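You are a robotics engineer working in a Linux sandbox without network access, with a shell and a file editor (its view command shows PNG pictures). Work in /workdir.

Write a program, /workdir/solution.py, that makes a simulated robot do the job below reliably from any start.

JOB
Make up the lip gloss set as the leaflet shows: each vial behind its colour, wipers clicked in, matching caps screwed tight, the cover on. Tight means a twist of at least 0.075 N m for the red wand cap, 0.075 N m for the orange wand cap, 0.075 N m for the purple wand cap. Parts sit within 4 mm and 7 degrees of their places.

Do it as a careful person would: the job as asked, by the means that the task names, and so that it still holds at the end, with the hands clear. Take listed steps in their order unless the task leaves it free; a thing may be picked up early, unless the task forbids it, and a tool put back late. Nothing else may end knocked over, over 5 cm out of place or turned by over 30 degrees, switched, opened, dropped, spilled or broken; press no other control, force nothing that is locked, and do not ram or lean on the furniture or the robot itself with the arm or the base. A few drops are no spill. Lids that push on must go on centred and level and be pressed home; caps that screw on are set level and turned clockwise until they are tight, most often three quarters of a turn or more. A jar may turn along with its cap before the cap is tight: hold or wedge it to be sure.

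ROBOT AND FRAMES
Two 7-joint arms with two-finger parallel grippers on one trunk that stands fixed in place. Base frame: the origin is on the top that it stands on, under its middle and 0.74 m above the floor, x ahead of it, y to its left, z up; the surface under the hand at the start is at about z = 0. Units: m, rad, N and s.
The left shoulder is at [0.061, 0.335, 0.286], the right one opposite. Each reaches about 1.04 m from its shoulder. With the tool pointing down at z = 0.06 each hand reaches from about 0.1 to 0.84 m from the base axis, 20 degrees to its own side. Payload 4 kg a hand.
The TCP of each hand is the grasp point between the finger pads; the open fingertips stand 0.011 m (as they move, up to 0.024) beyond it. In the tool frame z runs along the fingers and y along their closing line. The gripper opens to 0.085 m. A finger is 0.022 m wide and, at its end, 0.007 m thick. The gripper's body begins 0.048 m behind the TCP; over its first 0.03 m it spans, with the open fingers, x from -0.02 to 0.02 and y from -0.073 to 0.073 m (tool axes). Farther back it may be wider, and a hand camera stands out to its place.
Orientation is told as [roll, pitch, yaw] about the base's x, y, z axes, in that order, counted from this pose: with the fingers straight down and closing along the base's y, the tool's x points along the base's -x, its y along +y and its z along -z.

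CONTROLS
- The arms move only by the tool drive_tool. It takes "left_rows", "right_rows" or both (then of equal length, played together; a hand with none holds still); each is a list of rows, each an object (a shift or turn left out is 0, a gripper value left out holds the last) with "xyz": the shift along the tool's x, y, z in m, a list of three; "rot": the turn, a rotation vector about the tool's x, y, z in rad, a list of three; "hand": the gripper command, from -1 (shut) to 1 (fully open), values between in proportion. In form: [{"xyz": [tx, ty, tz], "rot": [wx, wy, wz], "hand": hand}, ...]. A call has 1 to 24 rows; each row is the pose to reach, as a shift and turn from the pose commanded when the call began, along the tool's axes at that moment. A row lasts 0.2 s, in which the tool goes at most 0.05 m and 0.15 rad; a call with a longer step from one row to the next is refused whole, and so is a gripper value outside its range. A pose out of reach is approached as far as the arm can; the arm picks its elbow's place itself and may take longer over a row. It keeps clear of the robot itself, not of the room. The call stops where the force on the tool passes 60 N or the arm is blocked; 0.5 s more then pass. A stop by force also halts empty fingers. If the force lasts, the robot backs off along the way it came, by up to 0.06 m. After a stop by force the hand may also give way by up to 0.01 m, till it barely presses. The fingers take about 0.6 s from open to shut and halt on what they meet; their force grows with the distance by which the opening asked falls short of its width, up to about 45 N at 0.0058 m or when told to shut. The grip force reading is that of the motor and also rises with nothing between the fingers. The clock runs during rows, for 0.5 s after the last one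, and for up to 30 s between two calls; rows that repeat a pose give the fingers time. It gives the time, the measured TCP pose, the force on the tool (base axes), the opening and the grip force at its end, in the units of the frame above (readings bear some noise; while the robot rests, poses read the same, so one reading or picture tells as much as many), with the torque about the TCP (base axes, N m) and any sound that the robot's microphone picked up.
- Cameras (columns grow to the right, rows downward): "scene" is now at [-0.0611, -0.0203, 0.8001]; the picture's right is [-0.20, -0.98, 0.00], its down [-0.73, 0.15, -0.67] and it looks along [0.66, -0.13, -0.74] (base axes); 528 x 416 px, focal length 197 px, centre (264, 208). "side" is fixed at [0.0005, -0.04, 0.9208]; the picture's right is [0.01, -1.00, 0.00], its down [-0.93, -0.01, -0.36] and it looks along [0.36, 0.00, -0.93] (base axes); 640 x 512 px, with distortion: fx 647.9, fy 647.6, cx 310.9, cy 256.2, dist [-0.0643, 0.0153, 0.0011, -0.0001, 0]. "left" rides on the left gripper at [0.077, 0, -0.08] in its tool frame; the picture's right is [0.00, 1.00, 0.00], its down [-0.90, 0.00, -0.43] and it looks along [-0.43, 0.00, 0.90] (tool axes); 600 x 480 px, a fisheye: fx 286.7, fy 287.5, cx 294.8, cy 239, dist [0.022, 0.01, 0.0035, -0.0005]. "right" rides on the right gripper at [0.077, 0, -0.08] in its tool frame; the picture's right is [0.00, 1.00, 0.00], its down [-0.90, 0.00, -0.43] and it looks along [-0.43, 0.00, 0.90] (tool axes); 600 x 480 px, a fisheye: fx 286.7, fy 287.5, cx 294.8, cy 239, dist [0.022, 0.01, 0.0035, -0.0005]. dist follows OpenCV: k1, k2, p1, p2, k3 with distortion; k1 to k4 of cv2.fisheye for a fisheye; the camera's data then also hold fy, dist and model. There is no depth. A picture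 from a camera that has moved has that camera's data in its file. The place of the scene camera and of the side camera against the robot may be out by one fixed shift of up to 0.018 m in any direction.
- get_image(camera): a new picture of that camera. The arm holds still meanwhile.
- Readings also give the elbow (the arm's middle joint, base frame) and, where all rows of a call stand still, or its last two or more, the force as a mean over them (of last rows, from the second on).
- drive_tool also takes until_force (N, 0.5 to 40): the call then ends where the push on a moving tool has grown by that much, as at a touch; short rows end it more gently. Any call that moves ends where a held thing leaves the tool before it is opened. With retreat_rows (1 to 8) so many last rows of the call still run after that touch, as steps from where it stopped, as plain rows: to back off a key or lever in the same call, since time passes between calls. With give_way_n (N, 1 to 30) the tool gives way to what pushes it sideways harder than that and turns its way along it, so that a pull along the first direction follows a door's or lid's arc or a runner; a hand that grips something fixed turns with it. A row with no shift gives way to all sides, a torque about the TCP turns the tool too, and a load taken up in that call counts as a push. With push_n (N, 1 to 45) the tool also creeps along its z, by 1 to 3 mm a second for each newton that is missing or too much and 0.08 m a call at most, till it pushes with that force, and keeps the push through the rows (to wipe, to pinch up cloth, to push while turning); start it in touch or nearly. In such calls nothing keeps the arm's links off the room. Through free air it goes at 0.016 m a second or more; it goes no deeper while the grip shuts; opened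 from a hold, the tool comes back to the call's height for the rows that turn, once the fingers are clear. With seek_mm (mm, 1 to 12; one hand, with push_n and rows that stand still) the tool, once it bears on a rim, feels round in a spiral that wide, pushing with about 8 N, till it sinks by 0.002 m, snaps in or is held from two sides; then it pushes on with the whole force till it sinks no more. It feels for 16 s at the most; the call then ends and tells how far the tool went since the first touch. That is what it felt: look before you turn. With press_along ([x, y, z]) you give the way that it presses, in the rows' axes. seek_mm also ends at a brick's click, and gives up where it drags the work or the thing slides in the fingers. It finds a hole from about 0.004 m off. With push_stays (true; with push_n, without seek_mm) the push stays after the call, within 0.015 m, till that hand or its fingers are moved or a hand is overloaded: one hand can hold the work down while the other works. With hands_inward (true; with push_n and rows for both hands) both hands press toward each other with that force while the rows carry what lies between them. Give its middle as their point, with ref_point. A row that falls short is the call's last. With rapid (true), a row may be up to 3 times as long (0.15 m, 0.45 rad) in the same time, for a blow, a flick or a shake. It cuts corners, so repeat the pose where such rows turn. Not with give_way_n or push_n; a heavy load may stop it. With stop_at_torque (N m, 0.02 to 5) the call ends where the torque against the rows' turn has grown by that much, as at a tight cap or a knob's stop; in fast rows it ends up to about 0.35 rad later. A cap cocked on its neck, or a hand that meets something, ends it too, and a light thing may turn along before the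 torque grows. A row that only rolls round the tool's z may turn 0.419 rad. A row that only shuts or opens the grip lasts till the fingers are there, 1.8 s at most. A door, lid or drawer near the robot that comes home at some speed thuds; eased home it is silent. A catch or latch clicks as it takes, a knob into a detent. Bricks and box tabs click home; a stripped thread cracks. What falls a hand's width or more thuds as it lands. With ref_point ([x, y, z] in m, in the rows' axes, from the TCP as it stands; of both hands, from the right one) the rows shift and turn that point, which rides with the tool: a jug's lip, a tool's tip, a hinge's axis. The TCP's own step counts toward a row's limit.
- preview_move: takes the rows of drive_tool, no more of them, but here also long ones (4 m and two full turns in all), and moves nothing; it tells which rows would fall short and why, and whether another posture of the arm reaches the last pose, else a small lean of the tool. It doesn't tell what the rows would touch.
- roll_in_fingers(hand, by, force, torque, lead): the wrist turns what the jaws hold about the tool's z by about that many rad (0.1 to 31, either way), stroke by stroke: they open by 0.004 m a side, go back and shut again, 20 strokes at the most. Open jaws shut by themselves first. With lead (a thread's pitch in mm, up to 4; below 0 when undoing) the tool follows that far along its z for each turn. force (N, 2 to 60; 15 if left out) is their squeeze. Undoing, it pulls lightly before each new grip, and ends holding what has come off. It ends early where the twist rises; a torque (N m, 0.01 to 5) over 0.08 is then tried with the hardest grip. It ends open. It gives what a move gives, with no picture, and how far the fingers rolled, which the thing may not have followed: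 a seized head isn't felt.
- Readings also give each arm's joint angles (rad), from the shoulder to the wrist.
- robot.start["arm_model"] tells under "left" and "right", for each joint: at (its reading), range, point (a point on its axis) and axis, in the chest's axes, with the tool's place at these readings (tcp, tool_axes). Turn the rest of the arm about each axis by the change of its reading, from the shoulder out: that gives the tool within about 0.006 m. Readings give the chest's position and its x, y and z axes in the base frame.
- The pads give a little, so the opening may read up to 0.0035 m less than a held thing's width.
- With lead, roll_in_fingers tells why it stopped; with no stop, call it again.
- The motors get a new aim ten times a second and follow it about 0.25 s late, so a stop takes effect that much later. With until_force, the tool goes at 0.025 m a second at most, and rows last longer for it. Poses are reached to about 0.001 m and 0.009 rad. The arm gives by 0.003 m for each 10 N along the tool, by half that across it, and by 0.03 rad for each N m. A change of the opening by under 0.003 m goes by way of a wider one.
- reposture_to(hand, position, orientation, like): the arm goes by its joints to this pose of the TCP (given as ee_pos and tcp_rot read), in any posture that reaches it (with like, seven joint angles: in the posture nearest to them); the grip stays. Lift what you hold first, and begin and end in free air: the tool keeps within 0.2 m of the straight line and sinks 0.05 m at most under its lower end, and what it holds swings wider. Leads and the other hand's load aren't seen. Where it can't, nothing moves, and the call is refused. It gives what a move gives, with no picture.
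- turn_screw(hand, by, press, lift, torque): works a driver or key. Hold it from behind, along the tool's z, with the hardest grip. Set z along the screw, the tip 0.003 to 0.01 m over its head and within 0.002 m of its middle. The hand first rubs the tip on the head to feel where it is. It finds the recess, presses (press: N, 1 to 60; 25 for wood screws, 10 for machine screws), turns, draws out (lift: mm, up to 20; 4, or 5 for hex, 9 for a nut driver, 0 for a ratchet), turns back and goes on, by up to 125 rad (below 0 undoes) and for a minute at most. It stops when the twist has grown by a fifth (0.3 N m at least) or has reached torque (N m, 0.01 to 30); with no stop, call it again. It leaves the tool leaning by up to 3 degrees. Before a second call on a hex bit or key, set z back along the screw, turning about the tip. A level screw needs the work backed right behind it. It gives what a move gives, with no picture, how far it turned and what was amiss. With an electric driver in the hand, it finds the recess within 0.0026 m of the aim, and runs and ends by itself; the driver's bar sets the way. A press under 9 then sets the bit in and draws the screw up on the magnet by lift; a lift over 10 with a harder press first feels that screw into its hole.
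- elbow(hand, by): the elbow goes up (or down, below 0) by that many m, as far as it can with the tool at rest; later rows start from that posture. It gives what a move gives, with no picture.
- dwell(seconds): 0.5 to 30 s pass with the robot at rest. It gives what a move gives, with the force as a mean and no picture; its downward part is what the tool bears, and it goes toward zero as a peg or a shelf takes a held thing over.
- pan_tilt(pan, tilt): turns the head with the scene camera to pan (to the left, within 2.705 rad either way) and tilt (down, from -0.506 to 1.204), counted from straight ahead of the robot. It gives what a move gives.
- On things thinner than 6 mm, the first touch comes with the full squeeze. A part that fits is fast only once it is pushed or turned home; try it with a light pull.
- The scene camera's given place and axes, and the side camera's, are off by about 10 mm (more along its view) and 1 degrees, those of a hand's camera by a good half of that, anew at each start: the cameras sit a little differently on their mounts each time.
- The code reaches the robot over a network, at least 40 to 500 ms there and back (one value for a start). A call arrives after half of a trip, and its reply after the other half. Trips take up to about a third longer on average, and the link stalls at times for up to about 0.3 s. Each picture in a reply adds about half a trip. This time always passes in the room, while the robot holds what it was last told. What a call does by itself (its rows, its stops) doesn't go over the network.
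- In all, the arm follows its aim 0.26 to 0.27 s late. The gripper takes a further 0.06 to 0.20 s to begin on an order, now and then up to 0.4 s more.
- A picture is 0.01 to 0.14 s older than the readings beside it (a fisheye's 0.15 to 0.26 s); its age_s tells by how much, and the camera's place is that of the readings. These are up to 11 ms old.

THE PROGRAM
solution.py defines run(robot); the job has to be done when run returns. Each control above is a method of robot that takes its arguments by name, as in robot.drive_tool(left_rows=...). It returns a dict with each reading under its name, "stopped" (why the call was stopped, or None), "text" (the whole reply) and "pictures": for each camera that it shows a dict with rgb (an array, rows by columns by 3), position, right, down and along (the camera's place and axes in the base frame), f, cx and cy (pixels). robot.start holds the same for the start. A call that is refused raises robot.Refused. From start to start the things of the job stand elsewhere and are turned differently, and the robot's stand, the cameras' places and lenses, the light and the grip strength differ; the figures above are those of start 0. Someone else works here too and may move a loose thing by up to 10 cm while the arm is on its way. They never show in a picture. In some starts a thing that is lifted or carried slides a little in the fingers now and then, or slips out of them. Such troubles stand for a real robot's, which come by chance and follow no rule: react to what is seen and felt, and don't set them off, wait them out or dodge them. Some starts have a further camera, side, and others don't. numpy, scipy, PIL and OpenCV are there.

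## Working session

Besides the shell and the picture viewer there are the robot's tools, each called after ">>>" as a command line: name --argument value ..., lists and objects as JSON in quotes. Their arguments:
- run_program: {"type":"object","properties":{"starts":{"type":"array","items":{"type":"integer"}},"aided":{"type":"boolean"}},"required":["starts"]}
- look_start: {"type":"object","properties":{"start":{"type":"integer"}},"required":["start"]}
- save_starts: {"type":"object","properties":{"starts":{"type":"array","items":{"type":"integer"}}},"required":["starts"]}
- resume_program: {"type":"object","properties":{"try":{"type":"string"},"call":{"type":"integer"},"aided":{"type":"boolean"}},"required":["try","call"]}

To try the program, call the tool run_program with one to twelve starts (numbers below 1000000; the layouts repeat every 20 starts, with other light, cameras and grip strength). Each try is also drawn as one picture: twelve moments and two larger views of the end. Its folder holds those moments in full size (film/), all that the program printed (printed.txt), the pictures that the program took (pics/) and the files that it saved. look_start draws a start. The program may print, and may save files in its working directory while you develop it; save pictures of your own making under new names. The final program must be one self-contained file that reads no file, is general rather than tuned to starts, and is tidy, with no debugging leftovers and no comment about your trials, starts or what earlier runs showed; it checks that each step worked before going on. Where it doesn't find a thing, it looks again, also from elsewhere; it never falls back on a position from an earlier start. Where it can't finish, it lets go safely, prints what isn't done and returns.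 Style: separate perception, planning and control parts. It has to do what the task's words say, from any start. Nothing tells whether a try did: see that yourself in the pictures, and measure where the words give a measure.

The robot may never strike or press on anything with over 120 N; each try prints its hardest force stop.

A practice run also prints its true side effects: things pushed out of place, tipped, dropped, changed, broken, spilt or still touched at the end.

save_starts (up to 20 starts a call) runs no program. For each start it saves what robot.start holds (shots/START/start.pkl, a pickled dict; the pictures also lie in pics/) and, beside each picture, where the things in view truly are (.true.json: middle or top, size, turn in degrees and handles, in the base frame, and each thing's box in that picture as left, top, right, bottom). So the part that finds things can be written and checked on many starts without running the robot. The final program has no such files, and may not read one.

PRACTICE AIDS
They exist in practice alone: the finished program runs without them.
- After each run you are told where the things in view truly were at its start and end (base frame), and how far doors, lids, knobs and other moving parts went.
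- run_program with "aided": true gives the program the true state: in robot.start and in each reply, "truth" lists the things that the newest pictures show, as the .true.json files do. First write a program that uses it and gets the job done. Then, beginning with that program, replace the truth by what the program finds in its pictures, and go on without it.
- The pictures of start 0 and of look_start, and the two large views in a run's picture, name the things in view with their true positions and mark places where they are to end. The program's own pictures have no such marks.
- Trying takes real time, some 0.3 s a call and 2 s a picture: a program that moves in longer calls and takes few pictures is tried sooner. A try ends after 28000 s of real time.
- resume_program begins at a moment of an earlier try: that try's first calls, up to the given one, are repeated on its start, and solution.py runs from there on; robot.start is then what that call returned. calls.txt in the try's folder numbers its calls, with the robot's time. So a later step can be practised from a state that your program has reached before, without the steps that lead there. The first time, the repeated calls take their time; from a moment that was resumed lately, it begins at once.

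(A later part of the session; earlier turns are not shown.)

```bash
cd /workdir; cat dev/p6_job.py
```

```text
# ======================================================================================
# The job
# ======================================================================================

ATTEMPTS = 8
SWEEP = ((0.33, 0.36, 3.1), (0.30, 0.20, 2.9), (0.27, 0.04, 2.6), (0.25, 0.04, 1.6), (0.31, 0.20, 1.6))
SEARCH_SPOTS = lattice(np.arange(0.10, 0.63, 0.13), np.arange(-0.52, 0.66, 0.13), [0.02])
HOVER = 0.014
LIFT = 0.02
PRESS_OPENING = 0.004
SCREW_OPENING = 0.032


class Worker:
    """Moves the arms about, looks at things, takes them up and sets them down."""

    def __init__(self, robot):
        self.link = Link(robot)
        self.arms = [Arm(self.link, side) for side in SIDES]
        self.scene = Scene()
        self.planner = Planner(self.scene, self.arms)
        self.active = self.arms[0]

    def unfold(self):
        """Draw the hands back and down, out from under the shelf, and park them."""
        for arm in self.arms:
            x, y = arm.pose[:2, 3]
            arm.reposture(arm.joints, frame((min(x, 0.30), y, 0.18), arm.pose[:3, :3]))
            arm.reposture(arm.reach.posture(arm.reach.park))

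    def move(self, arm, goal):
        """Rise above the parts and cross over to above a pose."""
        space = self.planner.space(arm)
        if not arm.is_at(space.aloft(arm.pose)):
            arm.glide(space.aloft(arm.aim))
        if not arm.is_at(space.aloft(goal)):
            route = space.route(arm.joints, space.aloft(goal))
            if route is None:
                raise Setback(f"the {arm.side} arm has no clear way")
            for joints in route:
                arm.swing(joints)

    def travel(self, arm, goal):
        if arm is not self.active:
            self.move(self.active, self.active.reach.park)
            self.active = arm
        with self.planner.trying(goal):
            self.move(arm, goal)

    def free_arms(self):
        """The arms that may be sent to look, the active one first."""
        return [self.active] + [arm for arm in self.arms if arm is not self.active and not self.active.load]

    def look_at(self, points, screens, views, arms):
        arm, tool = self.planner.close_view(arms, points, screens, views)
        if tool is None:
            return []
        self.travel(arm, tool)
        return [arm.look()]

    def sweep(self, arm):
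        """Pictures of an arm's half of the table."""
        views, side = [], np.sign(arm.reach.shoulder[1])
        for tool in [arm.reach.park] + [tool_pose((x, side * y, 0.18), side * yaw) for x, y, yaw in SWEEP]:
            self.travel(arm, tool)
            views.append(arm.look())
        return views

    def calibrate(self, arm):
        """Learn a hand camera's mount, and the stand's pose, from pictures of the stand."""
        stand, fits = self.scene.stand, []
        for tool in self.planner.calibration_views(arm):
            self.travel(arm, tool)
            fits.append(sight_stand(stand.model, arm.look(), stand.middle))
        sound = [fit for fit in fits if fit.support > stand.model.least_support]
        pose = calibrate_mount(arm.camera, stand.model.standing, sound) if len(sound) >= 4 else None
        if pose is None:
            if sound:
                self.scene.put(stand, on_table(sound[-1].pose))
            raise Setback(f"the {arm.side} camera's pictures of the stand disagree")
        self.scene.put(stand, pose, [fit.edges[0].view for fit in sound])
        return list(stand.views)

    def sightings(self, thing):
        """Search the table for a lost thing, outward from where it was last known to be.
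        Pauses at each sighting; if the search is taken up again, that one was false."""
        views, decoys, spots, centre = [], [], list(SEARCH_SPOTS), thing.last_place
        while spots:
            here = self.active.pose[:3, 3]
            spot = spots.pop(np.argmin([length(s - centre) + 0.4 * length(s - here) for s in spots]))
            near = [view for view in views if length(view.eye - spot) < 0.27 and view.shows([spot])[0]]
            if len(near) < 3:
                views = nearest_views(views, spot, count=12) + self.look_at([spot], (), near, self.free_arms())
                if len(views) > 1 and self.scene.locate(thing, nearest_views(views, spot, count=5), decoys=decoys):
                    decoys += [box.grown(0.005) for box in thing.boxes]
                    yield
        raise Setback(f"the {thing.name} is nowhere to be seen")

    def inspect(self, thing):
        """Measure a thing's pose from close by, and catch up with changes around it."""
        sightings = self.sightings(thing)
        for _ in range(6):
            if thing.pose is None:
                next(sightings)
            expected, views = thing.middle, []
            for k in range(2 if tilt(thing.pose) < 0.1 else 3):
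                arms = [self.active] if k else self.free_arms()
                views += self.look_at(thing.landmarks, self.scene.screens(thing), views, arms)
            if not (views and self.scene.track(thing, views)):
                self.scene.lose(thing)
            elif length(thing.middle - expected) < 0.03:
                return
        raise Setback(f"the {thing.name} could not be measured")

    def take(self, thing, pick):
        arm, planned = pick.arm, thing.pose
        back = shift(z=-0.04 if pick.grip.offset else 0)
        self.travel(arm, pick.tool @ back)
        with self.planner.trying(pick.tool):
            arm.set_opening(pick.grip.opening)
            depth = thing.top - Solid(finger_boxes(arm.opening)).lowest(pick.tool @ back)
            arm.descend(raised(pick.tool @ back, depth + HOVER))
        if not self.scene.confirm(thing, arm.look()):
            raise Setback(f"the {thing.name} is no longer where it was")
        if thing.model.symmetry == 2:
            tool = thing.pose @ inverse(planned) @ pick.tool
        else:
            tool = shift(*thing.middle - apply(planned, thing.model.standing.middle)) @ pick.tool
        with self.planner.trying(pick.tool):
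            for pose in (tool @ back, tool) if pick.grip.offset else (tool,):
                arm.descend(pose)
                arm.settle(pose, tolerance=0.0007)
            arm.grasp(thing, pick.grip)
        self.scene.lose(thing)
        arm.glide(raised(arm.aim, LIFT), 0.006)

    def placing(self, arm, goals):
        """The tool pose that brings the load to the first of some goals that it can be brought to."""
        load = arm.load
        for goal in goals:
            cost, tool = self.planner.placing(arm, load.thing, load.pose, load.grip.opening, goal)
            if cost < np.inf:
                return tool
        raise Setback(f"the {arm.side} hand can't bring the {load.thing.name} to its place")

    def measure_load(self, arm, view):
        load = arm.load
        fit = refine_held(load.thing.model, view.tool @ load.pose, view.unloaded(), self.scene.screens(load.thing),
                          load.overlap)
        if fit.support > 0.4:
            load.pose = inverse(view.tool) @ fit.pose

    def lower(self, arm, goal, seat):
        """Lower the load to a pose, lining it up anew just before it enters and before the close fit begins.
        Where it bumps, press on; where it sticks on a rim, feel for the way in.  Returns whether it has gone in."""
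        def height():
            return arm.pose[2, 3] - tool[2, 3]

        tool, foot = goal @ inverse(arm.load.pose), arm.load.pose[:3, 3]
        stages, inside = sorted({seat.entry, seat.catch}, reverse=True), max(seat.rest, seat.catch - 0.006)
        for stage in stages:
            if arm.feel(raised(tool, stage + 0.004), step=0.004):
                break
            arm.settle(raised(tool, stage + 0.004), foot)
        for force in [seat.force] + [max(seat.force, 7)] * 2 * len(stages):
            before = height()
            if not arm.feel(raised(arm.aim, -before - 0.011), force):
                return False
            if height() < seat.rest:
                break
            if height() > max(before - 0.0015, inside):
                arm.grope()
        return height() < inside

    def let_go(self, arm, pose):
        arm.load.thing.last_axis = pose[:3, 0]
        self.scene.put(arm.load.thing, pose)
        arm.release()

    def set_down(self, arm, goals):
        """Carry the load to one of some poses away from the stand, low if the way is clear, and leave it there."""
        tool = self.placing(arm, goals)
        above = raised(tool, LIFT)
        if above[:3, 0] @ arm.aim[:3, 0] > 0.4 and self.planner.space(arm).admits(paced(arm.aim, above, 0.01), 0.005):
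            with self.planner.trying(tool):
                arm.glide(above, 0.01)
        else:
            self.travel(arm, tool)
        self.lower(arm, tool @ arm.load.pose, OPEN_SEAT)
        self.let_go(arm, tool @ arm.load.pose)

    def hover(self, arm, seat):
        """Hold the load just over a seat, having seen that the stand is still there.
        Returns the load's pose in the seat, turned as it is held."""
        stand = self.scene.stand
        for _ in range(3):
            tool = self.placing(arm, [raised(stand.pose @ seat.pose, seat.rest)])
            self.travel(arm, tool)
            if not arm.feel(raised(tool, seat.entry + arm.load.overlap + 0.006 - seat.rest), step=0.005):
                view = arm.look()
                self.measure_load(arm, view)
                if self.scene.confirm(stand, view.unloaded() if arm.load.thing is self.scene.cover else view):
                    held = arm.pose @ arm.load.pose
                    return max(equivalents(arm.load.thing.model, stand.pose @ seat.pose),
                               key=lambda pose: pose[:3, 0] @ held[:3, 0])
            self.inspect(stand)
        raise Setback("the stand is not where it was")

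    def insert(self, arm, seat):
        part = arm.load.thing
        for _ in range(2):
            goal = self.hover(arm, seat)
            if self.lower(arm, goal, seat):
                self.let_go(arm, raised(goal, (arm.pose @ arm.load.pose)[2, 3] - goal[2, 3]))
                self.scene.seat(part)
                return
        raise Setback(f"the {part.name} does not go in")

    def put_back(self):
        if self.active.load:
            self.set_down(self.active, self.planner.resting_places(self.active.load))

    def relocate(self, thing, places):
        """Move a thing to the first of some places that a hand can bring it to.  Returns whether there was one."""
        plan = self.planner.staging(thing, places, self.active)
        if plan:
            pick, place = plan
            self.take(thing, pick)
            self.set_down(pick.arm, [place])
        return plan is not None

    def shove(self, thing):
        """Push a fallen part into the open.  Returns whether there was a way to do so."""
        plan = self.planner.shove(thing) if tilt(thing.pose) > FALLEN else None
        if plan:
            arm, start, end = plan
            self.travel(arm, start)
            with self.planner.trying(start):
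                arm.set_opening(0.0)
                arm.descend(start)
                arm.descend(end)
            self.scene.put(thing, shift(*end[:3, 3] - start[:3, 3]) @ thing.pose)
        return plan is not None

    def rearrange(self, thing):
        """Move the stand or the cover to the nearest free place that suits it.  Returns whether there was one."""
        self.inspect(thing)
        places = self.planner.free_places(thing, turn(z=heading(thing.pose)))
        moved = self.relocate(thing, filter(self.planner.workable, places) if thing is self.scene.stand else places)
        if moved:
            self.inspect(thing)
        return moved

    def make_room(self, part):
        """Move the cover or the stand away from a part that it crowds.  Returns whether one was moved."""
        crowding = [thing for thing in (self.scene.cover, self.scene.stand)
                    if thing is not part and thing.pose is not None
                    and Solid(thing.model.boxes).gap(thing.pose, Solid(part.boxes)) < 0.02]
        return any(map(self.rearrange, crowding))

    def find_stand(self):
        if self.scene.stand.pose is None:
            self.inspect(self.scene.stand)
        return self.scene.stand

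    def make_stand_workable(self):
        """Move the stand if the hands can't work on it.  Returns whether it was moved."""
        stand = self.find_stand()
        return not self.planner.workable(stand.pose, most_cost=3.0) and self.rearrange(stand)

    def fetch(self, part, seat):
        """Take up a part so that it can be brought to a seat, if need be after turning it over or freeing it.
        Returns the arm that holds it."""
        for _ in range(6):
            goal = raised(self.scene.stand.pose @ seat.pose, seat.rest)
            pick = self.planner.pick(part, goal, self.active)
            if pick:
                self.take(part, pick)
                return pick.arm
            stopovers = (self.relocate(part, places) for places in self.planner.stopovers(part, goal))
            if not (self.make_stand_workable() or any(stopovers) or self.shove(part) or self.make_room(part)):
                break
            self.inspect(part)
        raise Setback(f"no hand can take hold of the {part.name}")

    def reach_onto(self, thing, height, opening, arms, twist=0.0):
        """Bring an empty hand straight over a seated thing.  Returns the arm and the tool pose at
        which the fingertips are at the given height."""
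        choice = self.planner.overhead(thing, height, opening, arms, twist)
        if choice is None:
            self.make_stand_workable()
            raise Setback(f"no hand can come down on the {thing.name}")
        arm, tool = choice
        self.travel(arm, tool)
        arm.set_opening(opening)
        arm.descend(raised(tool, 0.025))
        if not self.scene.confirm(self.scene.stand, arm.look()):
            raise Setback("the stand is no longer where it was")
        return arm, tool


class Job(Worker):
    """The steps of the job.  Each looks first, does what is still to do, and checks the result."""

    def __init__(self, robot):
        super().__init__(robot)
        self.views = []
        self.sockets = {}

    def steps(self):
        yield "unfold the arms", self.unfold
        yield "survey the table", self.survey
        for arm in self.arms[::-1]:
            yield f"calibrate the {arm.side} camera", lambda arm=arm: self.views.extend(self.calibrate(arm))
        yield "find the parts", lambda: self.scene.locate_all(self.views)
        yield "bring the stand within reach", self.prepare_stand
        yield "read the stand's labels", self.read_stand
        for step, words in ((self.fit_vial, "stand the {} vial behind its colour"),
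                            (self.fit_wiper, "click a wiper into the {} vial"),
                            (self.fit_cap, "screw the {} cap tight")):
            for colour in COLOURS:
                yield words.format(colour), partial(step, colour)
        yield "put the cover on", self.fit_cover

    def attempt(self, step):
        for remaining in reversed(range(ATTEMPTS)):
            try:
                self.put_back()
                return step()
            except Setback as setback:
                if not remaining:
                    raise
                print(f"Trying again: {setback}")

    def survey(self):
        """Get a first idea of where the leaflet and the stand are."""
        scene = self.scene
        self.views = [view for arm in self.arms for view in self.sweep(arm)]
        scene.leaflet.pose = sight_leaflet(scene.leaflet.model, self.views)
        fit = max((sight_stand(scene.stand.model, view) for view in self.views), key=lambda fit: fit.support)
        if fit.support < scene.stand.model.least_support:
            raise Setback("the stand is nowhere to be seen")
        scene.put(scene.stand, on_table(fit.pose))

    def prepare_stand(self):
        """Bring the stand within reach.  If it has moved, calibrate anew where the cameras see it better."""
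        self.make_stand_workable()
        if not any(view in self.views for view in self.scene.stand.views):
            for arm in self.arms[::-1]:
                self.calibrate(arm)
        self.views.clear()

    def read_stand(self):
        """Tell the stand's front from its back, and note which socket lies behind which colour."""
        stand = self.find_stand()
        views, screens = list(stand.views), self.scene.screens(stand)
        for spin in 2 * spins(2):
            for _ in range(2):
                clarity, colours = read_labels(stand.pose, views, screens)
                if clarity > 0.12:
                    self.sockets = dict(zip(colours, SOCKETS))
                    return
                stand.turn_round()
            labels = apply(stand.pose @ spin, lattice(SOCKETS, [-STAND_HALF[1] - 0.001], [LABEL_LEVEL]))
            eaves = block(*np.add(STAND_HALF, 0.005), STAND_TOP, STAND_TOP + 0.001).moved(stand.pose)
            views += self.look_at(labels, [eaves, *screens], views[-1:], self.free_arms())
        self.inspect(stand)
        raise Setback("the stand's labels can't be read")

    def install(self, part, seat):
        """Bring a part to its seat, unless it is seen there already."""
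        stand = self.find_stand()
        self.inspect(part)
        if not seat.holds(stand.pose, part.pose):
            self.insert(self.fetch(part, seat), seat)
            self.inspect(part)
        if not seat.holds(stand.pose, part.pose):
            raise Setback(f"the {part.name} is not in its place")
        self.scene.seat(part)

    def fit_vial(self, colour):
        self.install(self.scene.vials[colour], vial_seat(self.sockets[colour]))

    def fit_wiper(self, colour):
        wiper, seat, snaps = self.scene.wipers[colour], wiper_seat(self.sockets[colour]), self.link.snaps
        self.install(wiper, seat)
        arm, tool = self.reach_onto(wiper, seat.pose[2, 3] + WIPER_HEIGHT, PRESS_OPENING, self.free_arms())
        for force in (8, 16, 24):
            arm.feel(raised(tool, -0.012), force)
            home = abs(arm.pose[2, 3] - tool[2, 3]) < 0.0013
            if home and self.link.snaps > snaps:
                break
        arm.set_opening(SCREW_OPENING)
        if not home:
            raise Setback(f"the {colour} vial's wiper has not clicked in")
        wiper.pose = shift(*wiper.pose[:2, 3], seat.pose[2, 3])
        self.scene.seat(wiper)

    def fit_cap(self, colour):
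        cap, seat = self.scene.caps[colour], cap_seat(self.sockets[colour])
        self.install(cap, seat)
        arm, tool = self.reach_onto(cap, seat.pose[2, 3] + 0.019, SCREW_OPENING, self.arms[::-1], twist=1.0)
        arm.descend(tool)
        arm.settle(tool, tolerance=0.0007)
        turned = arm.spin(16.0)
        askew = cap.pose[2, 3] - turned / (2 * np.pi) * THREAD_PITCH > seat.pose[2, 3] + 0.002
        if askew:
            arm.spin(-turned - 2.0)
        tight = not askew and arm.tighten(2 * CAP_RADIUS)
        arm.set_opening(SCREW_OPENING)
        self.inspect(cap)
        if not tight or cap.pose[2, 3] > seat.pose[2, 3] + 0.0022:
            raise Setback(f"the {colour} cap is not screwed down tight")
        self.scene.seat(cap)

    def fit_cover(self):
        self.install(self.scene.cover, cover_seat())

    def withdraw(self):
        """Put back what is held and park the hand; failing that, set it down on the spot and rise."""
        try:
            self.attempt(lambda: self.move(self.active, self.active.reach.park))
        except Setback:
            with suppress(Setback):
                if self.active.load:
                    self.active.feel(raised(self.active.aim, -self.active.aim[2, 3]), step=0.004)
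                    self.active.release()
                self.active.glide(self.planner.space(self.active).aloft(self.active.aim))


def run(robot):
    job = Job(robot)
    steps = list(job.steps())
    try:
        while steps:
            job.attempt(steps[0][1])
            steps.pop(0)
    except Setback as setback:
        print(f"Stopped, as {setback}.")
    finally:
        job.withdraw()
        print(f"Still to do: {'; '.join(words for words, _ in steps)}." if steps else "The set is made up.")
```

```bash
cd /workdir; cat dev/p2_find.py; cat dev/dv.py
```

```text
# ======================================================================================
# Perception: the things and how to find them
# ======================================================================================

FALLEN, UPSIDE_DOWN = 0.3, 2.8
TUMBLING = freedom(height=0.01, tip=0.2)

# A held thing mirrors the table, so any tint counts as its colour; and it is seen against the wood's grain.
HELD_CUES = {**dict.fromkeys(COLOURS, "tint"), "any": "bold"}


@dataclass
class Model:
    """One sort of thing, which mostly stands at one of its levels.  Things with patches (each a paint and
    points that show it) are found by their blobs, at any of their tilts; the others by the marks on their top.
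    A box may also have tumbled onto other faces, which are listed from the easiest to right to the hardest."""
    kind: str
    standing: Shape
    boxes: list
    symmetry: int
    allowed: np.ndarray
    bare: Shape = None
    patches: tuple = ()
    tilts: tuple = ()
    levels: tuple = (0.0,)
    headings: tuple = tuple(np.radians(np.arange(0, 180, 4)))
    least_support: float = 0.5
    tumbles: tuple = ()

    @property
    def sure_support(self):
        return 0.5 + self.least_support / 2

    @cached_property
    def unmarked(self):
        return replace(self.bare, marks=())

    @property
    def axis(self):
        """The ends of its pieces along its axis."""
        return lattice([0], [0], [z for box in self.boxes for z in (box.low[2], box.high[2])])

    @property
    def lying(self):
        """Its pose when it lies on its side with its middle over the origin."""
        return (shift(z=self.boxes[0].high[0]) @ turn(y=np.radians(self.tilts[0]))
                @ shift(z=-self.standing.middle[2]))

    def resting(self, attitude):
        """Its pose on the table, over the origin, when it is turned in a given way."""
        corners = np.concatenate([box.moved(attitude).corners() for box in self.boxes])
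        return shift(*-corners.mean(0)[:2], -corners[:, 2].min()) @ attitude

    def shape(self, pose):
        """Upright, a thing's lower parts are hidden or in shadow; upside down, the marks on its top are."""
        if tilt(pose) < FALLEN or not self.bare:
            return self.standing
        return self.bare if tilt(pose) < UPSIDE_DOWN else self.unmarked

    def settled(self, pose):
        """The pose, laid flat on the table or a board if it is nearly so.  Shadow makes a lying thing look higher."""
        for level in (0, BOARD_TOP) if self.tilts and tilt(pose) > 1 else ():
            flat = shift(*apply(pose, self.standing.middle)[:2], level) @ turn(z=fall_line(pose)) @ self.lying
            above = apply(pose, self.axis)[:, 2] - apply(flat, self.axis)[:, 2]
            if -0.002 < above.min() and above.max() < 0.0055:
                return flat
        return pose

    def can_rest(self, pose, supports):
        """Whether a pose is above the table and, for a fallen thing, on it or on one of some boxes."""
        lowest = min(box.moved(pose).corners()[:, 2].min() for box in self.boxes)
        beneath = apply(pose, self.axis) - (self.boxes[0].high[1] + 0.007) * UP
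        return lowest > -0.015 and (tilt(pose) < FALLEN or lowest < BOARD_TOP + 0.007
                                    or any(box.distance(beneath).min() < 0.002 for box in supports))


def vial_model(colour):
    boxes = [block(VIAL_HALF, VIAL_HALF, 0, VIAL_SHOULDER), block(NECK_RADIUS, NECK_RADIUS, 0, VIAL_HEIGHT)]
    middle = (0, 0, VIAL_SHOULDER / 2)
    bodies = ((bevelled(boxes[0], 0.0011), colour), (cylinder(NECK_RADIUS, VIAL_SHOULDER, VIAL_HEIGHT), "any"))
    bore = loop(circle(NECK_BORE, VIAL_HEIGHT, 20)[::-1], "light")
    patches = ((colour, lattice((-0.008, 0.008), (-0.008, 0.008), (0.004, 0.02, 0.04, 0.054))),
               ("white", circle(0.007, VIAL_HEIGHT - 0.002, 8)))
    return Model("vial", Shape(middle, (bore,), bodies), boxes, 4, freedom(height=0.01, tip=0.02),
                 Shape(middle, (), bodies), patches, (90, 60, 30), (BOARD_TOP,))


def wiper_model():
    bore = loop(circle(WIPER_BORE, WIPER_HEIGHT, 20)[::-1], "light")
    middle = (0, 0, WIPER_FLANGE)
    ring = Shape(middle, (loop(circle(WIPER_RADIUS, WIPER_HEIGHT), "light"), bore))
    body = np.r_[circle(WIPER_FOOT, 0), cylinder(WIPER_BODY, WIPER_TAPER, WIPER_FLANGE)]
    bare = Shape(middle, (bore,), ((cylinder(WIPER_RADIUS, WIPER_FLANGE, WIPER_HEIGHT), "any"), (body, "any")))
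    return Model("wiper", ring, [block(WIPER_RADIUS, WIPER_RADIUS, 0, WIPER_HEIGHT)], 12,
                 freedom(height=0.01, tip=0.03, spin=1e-5), bare, (("white", circle(WIPER_BODY, 0.014, 8)),),
                 (79, 40, 180), (BOARD_TOP, SOCKET_FLOOR + WIPER_SEAT), least_support=0.6)


def cap_model(colour):
    middle = (0, 0, CAP_HEIGHT / 2)
    bodies = ((cylinder(CAP_RADIUS, CAP_BAND, CAP_HEIGHT), colour), (cylinder(CAP_RADIUS, 0, CAP_BAND), "any"),
              (cylinder(WAND_RADIUS, -WAND_LENGTH, 0)[::2], "any"))
    boxes = [block(CAP_RADIUS, CAP_RADIUS, 0, CAP_HEIGHT), block(WAND_RADIUS, WAND_RADIUS, -WAND_LENGTH, 0)]
    patches = ((colour, cylinder(0.008, 0.007, 0.028)[::4]), ("white", lattice([0], [0], np.arange(-0.046, 0, 0.006))))
    return Model("cap", Shape(middle, (), bodies[:2]), boxes, 12, freedom(height=0.01, tip=0.01, spin=1e-5),
                 Shape(middle, (), bodies), patches, (90, 78, 55, 30, 105, 130), (RACK_TOP, SOCKET_FLOOR + CAP_RESTING))


def cover_model():
    box, top = block(*COVER_HALF, 0, COVER_HEIGHT), loop(rectangle(*COVER_HALF, COVER_HEIGHT), "any")
    badge = loop(circle(BADGE_RADIUS, COVER_HEIGHT, 90), "any")
    standing = Shape((0, 0, COVER_HEIGHT), (top, badge), ((box.corners(), "any"),))
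    bare = Shape((0, 0, COVER_HEIGHT / 2), (badge,), ((box.corners(), "cool"),), clear=True)
    return Model("cover", standing, [box], 2, freedom(height=0.01, tip=0.02), bare, levels=(0.001, BOARD_TOP + 0.001),
                 least_support=0.58, tumbles=(turn(y=np.pi / 2), turn(y=np.pi), turn(x=np.pi / 2)))


def stand_model():
    sockets = [loop(rectangle(SOCKET_HALF, SOCKET_HALF, STAND_TOP, x)[::-1], "light") for x in SOCKETS]
    plinth = loop(rectangle(*PLINTH_HALF, PLINTH_TOP), "any")
    shape = Shape((0, 0, STAND_TOP), (loop(rectangle(*STAND_HALF, STAND_TOP), "grey"), *sockets, plinth))
    boxes = [block(*STAND_HALF, 0, STAND_TOP), block(*PLINTH_HALF, 0, PLINTH_TOP)]
    return Model("stand", shape, boxes, 2, freedom(), shape, least_support=0.55)


def board_model(felt_half, *fittings):
    shape = Shape((0, 0, BOARD_TOP), (loop(rectangle(*felt_half, BOARD_TOP), "grey"),))
    boxes = [block(*np.add(felt_half, BOARD_RIM), 0, BOARD_TOP), *fittings]
    return Model("board", shape, boxes, 2, freedom(), least_support=0.35)


def leaflet_model():
    """The leaflet's frame lies in the middle of its foot, with x pointing away from its reader."""
    lean = turn(y=LEAFLET_LEAN)
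    edge = apply(lean, [(0, y * LEAFLET_HALF, z * LEAFLET_HEIGHT / 3) for y, z in ((1, 1), (1, 0), (-1, 0), (-1, 1))])
    boxes = [Box(lean, (0, -LEAFLET_HALF, 0), (0.02, LEAFLET_HALF, LEAFLET_HEIGHT)),
             Box(np.eye(4), (0.07, -LEAFLET_HALF, 0), (LEAFLET_DEPTH, LEAFLET_HALF, 0.11))]
    return Model("leaflet", Shape((0, 0, 0), (Stroke(edge[:-1], edge[1:], "grey"),)), boxes, 1, freedom(),
                 headings=tuple(np.radians(np.arange(-15, 16))), least_support=0.2)


def refine(model, guess, views, screens=(), reach=8.0):
    """Fit a thing at rest, from a guess at its pose.  Unless the views speak against it, one that is nearly
    upright is set upright, and back on its usual level if it seems to have sunk in."""
    allowed = model.allowed if tilt(guess) < FALLEN else TUMBLING
    fit = fit_shape(model.shape(guess), guess, views, allowed, screens, reach)
    if model.shape(fit.pose) is not model.shape(guess):
        fit = fit_shape(model.shape(fit.pose), fit.pose, views, allowed, screens, 3)
    if tilt(fit.pose) > 0.1 or model.allowed[2] < 0.001:
        return fit
    middle = model.standing.middle
    pose = shift(*apply(fit.pose, middle) - middle) @ turn(z=heading(fit.pose))
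    allowed = model.allowed * (1, 1, 1, 1e-4, 1e-4, 1)
    if 0 < model.levels[0] - pose[2, 3] < 0.005:
        pose[2, 3], allowed[2] = model.levels[0], 1e-5
    upright = fit_shape(model.standing, pose, views, allowed, screens, 5)
    return upright if tilt(fit.pose) < 1.5 * model.allowed[3] or upright.support > fit.support - 0.05 else fit


def refine_stand(model, guess, views, screens):
    """Fit the stand, which may have been pushed a little.  Its many parallel edges also bear out poses
    that are some way off, so try it further across and along, and take what has clearly the most contrast."""
    fit = refine(model, guess, views, screens)
    for offsets in (lattice([0], (-0.006, 0.006)), lattice((-0.016, -0.008, 0.008, 0.016), [0])):
        rival = max((refine(model, fit.pose @ shift(*offset), views, screens) for offset in offsets),
                    key=lambda other: other.contrast)
        if rival.contrast > fit.contrast + 0.035:
            fit = rival
    return fit


def excused(shape, fit, screens):
    """The same fit, judged with each view allowed its own small error of calibration."""
    judged = []
    for edges in fit.edges:
        own = fit_shape(shape, fit.pose, [edges.view], freedom(0.001, spin=1e-5), screens, 5)
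        error = inverse(fit.pose) @ own.pose
        small = length(error[:3, 3]) < 0.0025
        judged.append(replace(own.edges[0], points=apply(error, own.edges[0].points)) if small else edges)
    return Fit(fit.pose, judged)


def refine_held(model, guess, view, screens, overlap):
    """Fit a thing between the fingers, where it may have swivelled, or slid down by as much as they overlap it.
    A changed pose has to fit clearly better."""
    def merit(fit):
        change = inverse(guess) @ fit.pose
        slide, swivel = abs(change[2, 3]), tilt(change) + 20 * length(change[:2, 3])
        doubt = min(2 * ramp(slide, 0, 0.007) + 1.6 * ramp(swivel, 0.01, 0.02), 2.7)
        return fit.support - doubt / np.sqrt(np.clip(len(fit.hits[0]), 16, 120))

    def best_fit(guesses, allowed, reach):
        fits = [fit_shape(shape, pose, [view], np.array(allowed), screens, reach, axes) for pose in guesses]
        return max(fits, key=merit)

    shape = replace(model.bare, bodies=[(body, HELD_CUES.get(cue, cue)) for body, cue in model.bare.bodies])
    axes = turn(z=np.arctan2(-view.tool[0, 1], view.tool[1, 1]))[:3, :3]
    slides = [raised(guess, -slide) for slide in np.arange(-0.004, overlap, 0.004)]
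    slid = best_fit(slides, (0.0001, 0.0001, 0.005, 0.002, 0.002, 0.002), 8)
    swivels = [view.tool @ turn(y=angle) @ inverse(view.tool) for angle in (0, -0.08, 0.08)]
    swivelled = best_fit([swivel @ pose for swivel in swivels for pose in slides],
                         (0.002, 0.0001, 0.005, 0.002, 0.1, 0.002), 12)
    return max(slid, swivelled, key=merit) if swivelled.support > 0.6 else slid


def paint_share(views, paint, points, screens=()):
    """How much of those points (along the last axis) that the views show has the paint."""
    seen = np.array([view.shows(points, screens) for view in views])
    shares = np.array([sample(view.haze[paint], view.project(points)) for view in views]) / 255
    return (shares * seen).sum((0, -1)) / np.maximum(seen.sum((0, -1)), 1)


def badge_shows(model, pose, views, screens):
    """Whether the views show the cover's badge, by its rim or by its tint, where a pose has it."""
    rings = apply(pose, [circle(share * BADGE_RADIUS, COVER_HEIGHT) for share in (0.5, 1.7)])
    for view in views:
        inside, around = sample(view.rgb, view.project(rings))[:, view.shows(rings[0], screens)] @ CUES["tint"]
        if np.sum(inside - around > 3.5) > max(10, 0.7 * len(inside)):
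            return True
    badge = replace(model.bare, bodies=())
    return Fit(pose, [match_edges(view, badge, pose, 2, screens) for view in views]).support > 0.5


def looks_like_cover(model, pose, views, screens):
    """An upright cover shows its badge.  A fallen one casts a green haze within its outline
    and has no badge at its mouth."""
    if tilt(pose) < FALLEN:
        return badge_shows(model, pose, views, screens)
    hazy = []
    for edges in (match_edges(view, model.unmarked, pose, 2, screens) for view in views):
        if len(edges.pixels):
            across = edges.pixels[:, None] + np.r_[-6:-2, 3:7][:, None] * edges.normals[:, None]
            inside, outside = (sample(edges.view.rgb, across) @ CUES["tint"]).reshape(-1, 2, 4).mean(2).T
            hazy.extend(outside - inside > 2)
    mouth = pose @ shift(z=-COVER_HEIGHT)
    return sum(hazy) > max(130, 0.6 * len(hazy)) and not badge_shows(model, mouth, views, screens)


def believable(model, fit, screens, expected):
    """Whether a fit has the right paint and can rest there.
    Unless it is where expected, two views must bear it out."""
    views = [edges.view for edges in fit.edges]
    unmoved = expected is not None and length(apply(fit.pose, model.axis) - apply(expected, model.axis)).max() < 0.003
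    painted = all(paint_share(views, paint, apply(fit.pose, points)) > 0.3 for paint, points in model.patches[:1])
    alike = painted and (model.kind != "cover" or looks_like_cover(model, fit.pose, views, screens))
    borne_out = fit.support >= model.least_support and fit.witnesses >= (1 if unmoved else 2)
    return alike and borne_out and model.can_rest(fit.pose, screens)


def blob_rays(view, paint):
    """Rays to the middles of those blobs of a paint that have the size of a part."""
    _, _, stats, middles = cv2.connectedComponentsWithStats(np.uint8(view.haze[paint] > 100))
    widths, areas = stats[:, 2:4].max(1), stats[:, 4]
    return view.rays(middles[(areas > 25) & (widths < (50 if paint == "white" else 200))])


def blob_places(views, paint, screens):
    """Points over the table where the rays to blobs meet, those that most views agree on first."""
    points = np.zeros((0, 3))
    for (a, first), (b, second) in itertools.combinations([(view, blob_rays(view, paint)) for view in views], 2):
        first, second = np.broadcast_arrays(first[:, None], second)
        normal, apart = np.cross(first, second), b.eye - a.eye
        s, t = ((np.cross(apart, rays) * normal).sum(-1) / (length(normal) ** 2 + 1e-9) for rays in (second, first))
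        on_first, on_second = a.eye + s[..., None] * first, b.eye + t[..., None] * second
        meet = (length(normal) > 0.12) & (length(on_first - on_second) < 0.009)
        meet &= (np.minimum(s, t) > 0.06) & (np.maximum(s, t) < 0.45)
        points = np.r_[points, (on_first + on_second)[meet] / 2]
    points = points[(points[:, 2] > -0.012) & (points[:, 2] < 0.13)]
    for box in screens:
        points = points[box.distance(points) > 0]
    places = []
    while len(points):
        near = length(points[:, None] - points) < 0.009
        members = near[near.sum(1).argmax()]
        places.append(np.median(points[members], 0))
        points = points[~members]
    return places


def upright_guesses(model, place):
    """Poses of an upright thing with its middle at a place, or over the level nearest to that."""
    foot = place[2] - model.standing.middle[2]
    level = min(model.levels, key=lambda level: abs(level - foot))
    return [shift(*place[:2], z) @ spin for z in ((level, foot) if abs(level - foot) > 0.004 else (level,))
            for spin in spins(16)[:4 if model.symmetry == 4 else 1]]


def fallen_guesses(model, place, views, screens):
    """Poses of a fallen thing with its middle at a place; of a thing with two paints, those that suit them best."""
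    headings = 8 if len(model.patches) == 1 else 48
    poses = [shift(*place) @ spin @ turn(y=np.radians(degrees)) @ shift(*np.negative(model.standing.middle))
             for degrees in model.tilts for spin in spins(1 if degrees == 180 else headings)]
    poses = [pose for pose in poses if model.can_rest(pose, screens)]
    if not poses or len(model.patches) == 1:
        return poses
    close = nearest_views(views, place, screens)
    main, other = (paint_share(close, paint, np.array([apply(pose, points) for pose in poses]), screens)
                   for paint, points in model.patches)
    return [poses[k] for k in np.argsort(-main - other / 2)[:4] if main[k] > 0.3]


MAP_CELL = 0.002
MAP_GRID = np.stack(np.meshgrid(np.arange(-0.05, 0.72, MAP_CELL), np.arange(-0.62, 0.74, MAP_CELL), [0.0],
                                indexing="ij"), -1)[:, :, 0]
DIRECTIONS = np.arange(16) * np.pi / 8


def edge_maps(views, cue, height):
    """For each direction, a map of how well the views agree on such an edge at a given height."""
    totals = np.zeros((len(DIRECTIONS), *MAP_GRID.shape[:2]), np.float32)
    counts = np.zeros(MAP_GRID.shape[:2], np.float32)
    for view in views:
        middle = (view.eye[:2] - MAP_GRID[0, 0, :2]) / MAP_CELL
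        radius = 1.2 * (view.eye[2] - height) / MAP_CELL
        window = tuple(slice(max(0, int(m - radius)), int(m + radius)) for m in middle)
        points = MAP_GRID[window] + (0, 0, height)
        seen = view.shows(points)
        smooth = cv2.GaussianBlur(view.rgb @ np.float32(CUES.get(cue, CUES["grey"])), (0, 0), 1.0)
        fall = -np.stack(np.gradient(sample(smooth, view.project(points))), -1)
        strength, angle = ramp(length(fall), 2, 7) * seen, np.arctan2(fall[..., 1], fall[..., 0])
        for total, direction in zip(totals, DIRECTIONS):
            agreement = np.cos(angle - np.float32(direction))
            edges = strength * ramp(abs(agreement) if cue == "any" else agreement, 0.85, 0.95)
            total[window] += seen * cv2.dilate(np.float32(edges), np.ones((3, 3)))
        counts[window] += seen
    return (totals + 0.02) / (counts + 0.1)


def mark_guesses(model, views, near=None, spacings=(0.008, 0.008, 0.2)):
    """Likely poses of an upright thing: where the marks on its top best match the views' edges."""
    top, marks = model.standing.middle[2], model.standing.marks
    points, ways = map(np.concatenate, zip(*(m.spread(length(m.ends - m.starts) / 0.007) for m in marks)))
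    distinct = [k for k in np.unique(np.round(points / 0.003), axis=0, return_index=True)[1] if points[k, 2] == top]
    points, ways = points[distinct], ways[distinct]
    rows, columns = MAP_GRID.shape[:2]
    border = int(length(points[:, :2]).max() / MAP_CELL) + 2
    best, poses = np.zeros((rows, columns), np.float32), np.zeros((rows, columns, 2))
    for level in model.levels:
        maps = np.pad(edge_maps(views, marks[0].cue, level + top), ((0,), (border,), (border,)))
        for angle in model.headings:
            cells = np.round(apply(turn(z=angle), points)[:, :2] / MAP_CELL).astype(int) + border
            normals = np.round((np.arctan2(-ways[:, 0], ways[:, 1]) + angle) / DIRECTIONS[1]).astype(int)
            score = np.zeros_like(best)
            for (row, column), normal in zip(cells, normals % len(DIRECTIONS)):
                score += maps[normal, row:row + rows, column:column + columns]
            score = cv2.blur(score, (3, 3))
            poses[score > best] = level, angle
            best = np.maximum(best, score)
    if near is not None:
        best *= length(MAP_GRID[..., :2] - near[:2]) < 0.13
    guesses = []
    for spacing in (*spacings, 0.0):
        cell = np.unravel_index(best.argmax(), best.shape)
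        guesses.append(shift(*MAP_GRID[cell][:2], poses[cell][0]) @ turn(z=poses[cell][1]))
        best *= length(MAP_GRID - MAP_GRID[cell]) > spacing
    return guesses


def tumbled_guesses(model, tumble, views, screens, near):
    """The likeliest pose of a clear box that has tumbled onto another face, both ways round."""
    resting = model.resting(tumble)
    size = model.boxes[0].moved(resting).corners().max(0)
    face = Shape((0, 0, size[2]), (loop(rectangle(*size), "cool"),))
    places = mark_guesses(replace(model, standing=face, levels=(0.002, 0.012)), views, near, [0.025] * 7)
    fits = [fit_shape(model.unmarked, place @ resting, nearest_views(views, place[:3, 3], screens), TUMBLING,
                      screens, 24) for place in places]
    best = max(fits, key=lambda fit: np.sum(np.concatenate(fit.hits) - 0.5))
    return [best.pose @ inverse(resting) @ spin @ resting for spin in spins(2)]


def leaning_guesses(model, upright):
    """Poses of a box that leans to the front or the back, with its top where an upright pose has it."""
    top = shift(*model.standing.middle)
    return [upright @ top @ turn(x=angle) @ inverse(top) for angle in (0.4, -0.4, 0.7, -0.7)]


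def nearest_views(views, point, screens=(), count=4):
    """The views that show a point best."""
    def cost(view):
        return length(view.eye - point) + 1.0 * ~view.shows([point])[0] + 0.2 * ~view.shows([point], screens)[0]
    return sorted(views, key=cost)[:count]


def search(model, views, screens, barred, expected=None, near=None):
    """The best fit of a thing outside the barred boxes, or None.
    The expected pose gets the benefit of the doubt, then upright ones."""
    def batches():
        if expected is not None:
            yield [expected], 0.15
        if model.patches:
            places = blob_places(views, model.patches[0][0], screens)[:6]
            yield from ((upright_guesses(model, place), 0.05) for place in places)
            yield from ((fallen_guesses(model, place, views, screens), 0.0) for place in places)
        else:
            upright = mark_guesses(model, views, near)
            yield upright, 0.05
            if model.tumbles:
                yield from ((tumbled_guesses(model, way, views, screens, near), 0.0) for way in model.tumbles[::-1])
                yield leaning_guesses(model, upright[0]), 0.0

    best, merit = None, 0.0
    for guesses, bonus in batches():
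        for guess in guesses:
            fit = refine(model, guess, nearest_views(views, apply(guess, model.standing.middle), screens), screens)
            if guess is expected and model.patches and tilt(fit.pose) < FALLEN:
                fit = excused(model.standing, fit, screens)
            free = all(box.distance(apply(fit.pose, model.shape(fit.pose).middle)) > 0 for box in barred)
            if free and believable(model, fit, screens, expected) and fit.support + bonus > merit:
                best, merit = fit, fit.support + bonus
        if best and best.support > model.sure_support:
            break
    return best


def sight_stand(model, view, near=None):
    """Fit the stand in one view of a camera whose mount is still in doubt."""
    allowed = freedom(height=0.01, tip=0.02)
    return max((fit_shape(model.standing, guess, [view], allowed) for guess in mark_guesses(model, [view], near)),
               key=lambda fit: fit.support)


def sight_leaflet(model, views):
    """The leaflet's pose.  Unlike other long edges, its foot has paper behind it and wood beside that."""
    def paper(pose, across):
        points = apply(pose @ turn(y=LEAFLET_LEAN), lattice([0], LEAFLET_HALF * np.array(across), (0.02, 0.05, 0.08)))
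        colours = np.concatenate([sample(view.rgb, view.project(points))[view.shows(points)] for view in views])
        return (np.sum(colours @ CUES["grey"] > 25) + 1) / (len(colours) + 2)

    guesses = mark_guesses(model, views)
    contrasts = np.array([paper(pose, np.linspace(-0.9, 0.9, 10)) - paper(pose, (-1.2, -1.1, 1.1, 1.2))
                          for pose in guesses])
    return guesses[np.argmax(contrasts > contrasts.max() - 0.1)]


def read_labels(stand, views, screens=()):
    """How clearly labels show on a stand's front face, and their colours from left to right.
    They are compared with the white between them, which lies in the same light."""
    places = sorted((*SOCKETS, SOCKETS[0] / 2, SOCKETS[2] / 2))
    points = apply(stand, [lattice(x + np.linspace(-0.005, 0.005, 5), [-STAND_HALF[1]], [LABEL_LEVEL])
                           for x in places])
    facing = [view for view in views
              if unit(apply(inverse(stand), view.eye))[1] < -0.22 and view.shows(points, screens).all()]
    if not facing:
        return 0.0, None
    logs = np.log(np.median([sample(view.rgb, view.project(points)).mean(1) for view in facing], 0) + 3)
    labels = logs[::2] - logs[1::2].mean(0)
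    red, blue = (labels[:, [0, 2]] - labels[:, [1]]).T
    by_hue = sorted(COLOURS, key=HUES.get)
    return np.median(red + 0.48 * blue), [by_hue[rank] for rank in np.arctan2(blue, red).argsort().argsort()]


import sys,os,glob,types,pickle,time
from m import *
PARTS=sorted(glob.glob('/workdir/dev/p[0-9]_*.py'))
S=types.ModuleType('S'); sys.modules['S']=S
for f in PARTS: exec(compile(open(f).read(),f,'exec'),S.__dict__)
globals().update({k:v for k,v in S.__dict__.items() if not k.startswith('__')})
np.set_printoptions(linewidth=200,suppress=True,precision=2)
def tpose(t): return shift(t['centre'][0],t['centre'][1],t['foot_top_z'][0])@turn(z=np.radians(t['yaw']))
def ps(P): return '%s %s'%(np.round(P[:3,3]*1e3,2),np.round(np.degrees(Rotation.from_matrix(P[:3,:3]).as_euler('xyz')),1))
def draw(view,shape,pose,size=300,half=None,screens=(),marks=True):
    e=match_edges(view,shape,pose,2,screens); u=view.project(apply(pose,e.points))
    if len(u)==0: u=view.project(apply(pose,[shape.middle]))
    c=np.round((u.max(0)+u.min(0))/2); half=half or int((u.max(0)-u.min(0)).max()*.6+8)
    k=size/(2*half+1)
    M=np.array([[k,0,(half+.5-c[0])*k-.5],[0,k,(half+.5-c[1])*k-.5]])
    im=cv2.warpAffine(np.clip(view.rgb,0,255).astype(np.uint8),M,(size,size),flags=cv2.INTER_CUBIC)
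    if marks:
      for p,f in zip(u,e.found&(abs(e.misses(pose))<1.2)):
        q=M@np.r_[p,1]; cv2.circle(im,(int(round(q[0])),int(round(q[1]))),1,(0,255,0) if f else (0,200,255),-1)
    return np.ascontiguousarray(im[::-1,::-1])
def loadviews(r,s="*",sel=slice(None)):
    out=[];cams={}
    for p in log(r,s)[sel]:
        if p['side'] not in cams:
            c=cams[p['side']]=HandCamera.__new__(HandCamera); c.size=(480,600); c.__dict__.update(p['cam'])
        v=View(cams[p['side']],cv2.imdecode(p['png'],-1),p['tool'],p['opening']); v.load=[Box(*b) for b in p.get('load',[])]; v.info={k:x for k,x in p.items() if k!='png'}; out.append(v)
    return out
def u8(v,g=1): return np.ascontiguousarray(np.clip(v.rgb*g,0,255).astype(np.uint8)[::-1,::-1])
def crop(v,P,half,size=300,g=1.2):
    u=v.project(np.array([P],float))[0]
    return cv2.resize(cv2.getRectSubPix(np.clip(v.rgb*g,0,255).astype(np.uint8),(2*half,2*half),tuple(map(float,u)))[::-1,::-1],(size,size),interpolation=cv2.INTER_CUBIC)
def recal(V,sel):
    m=stand_model()
    for side in SIDES:
        W=[v for v in sel if v.info['side']==side]
        if not W: continue
        W[0].camera.mount=shift(*CAMERA_PLACE) @ turn(y=-CAMERA_PITCH) @ turn(z=np.pi / 2)
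        fits=[fit_shape(m.standing,mark_guesses(m,[v])[0],[v],freedom(height=.01,tip=.02)) for v in W]
        r=calibrate_mount(W[0].camera,m.standing,fits); print('cal',side,ps(r),ps(W[0].camera.mount))
def picviews(r,s,n=None):
    st=start(s%20); out=[]; cams={}
    for f in sorted(glob.glob(f'/workdir/runs/{r:03d}_start{s}/pics/*.png'))[:n and n+4]:
        if os.path.basename(f).startswith('000'): continue
        j=json.load(open(f[:-3]+'json')); side=f[:-4].split('_')[-1]; rgb=cv2.imread(f)[...,::-1]
        if side not in cams: cams[side]=HandCamera({**j,'rgb':rgb})
        c=cams[side]; R=np.array([j['right'],j['down'],j['along']]).T; R=Rotation.from_matrix(R).as_matrix()
        out.append(View(c,rgb,frame(j['position'],R)@inverse(c.mount),.085))
    return out[:n]
```

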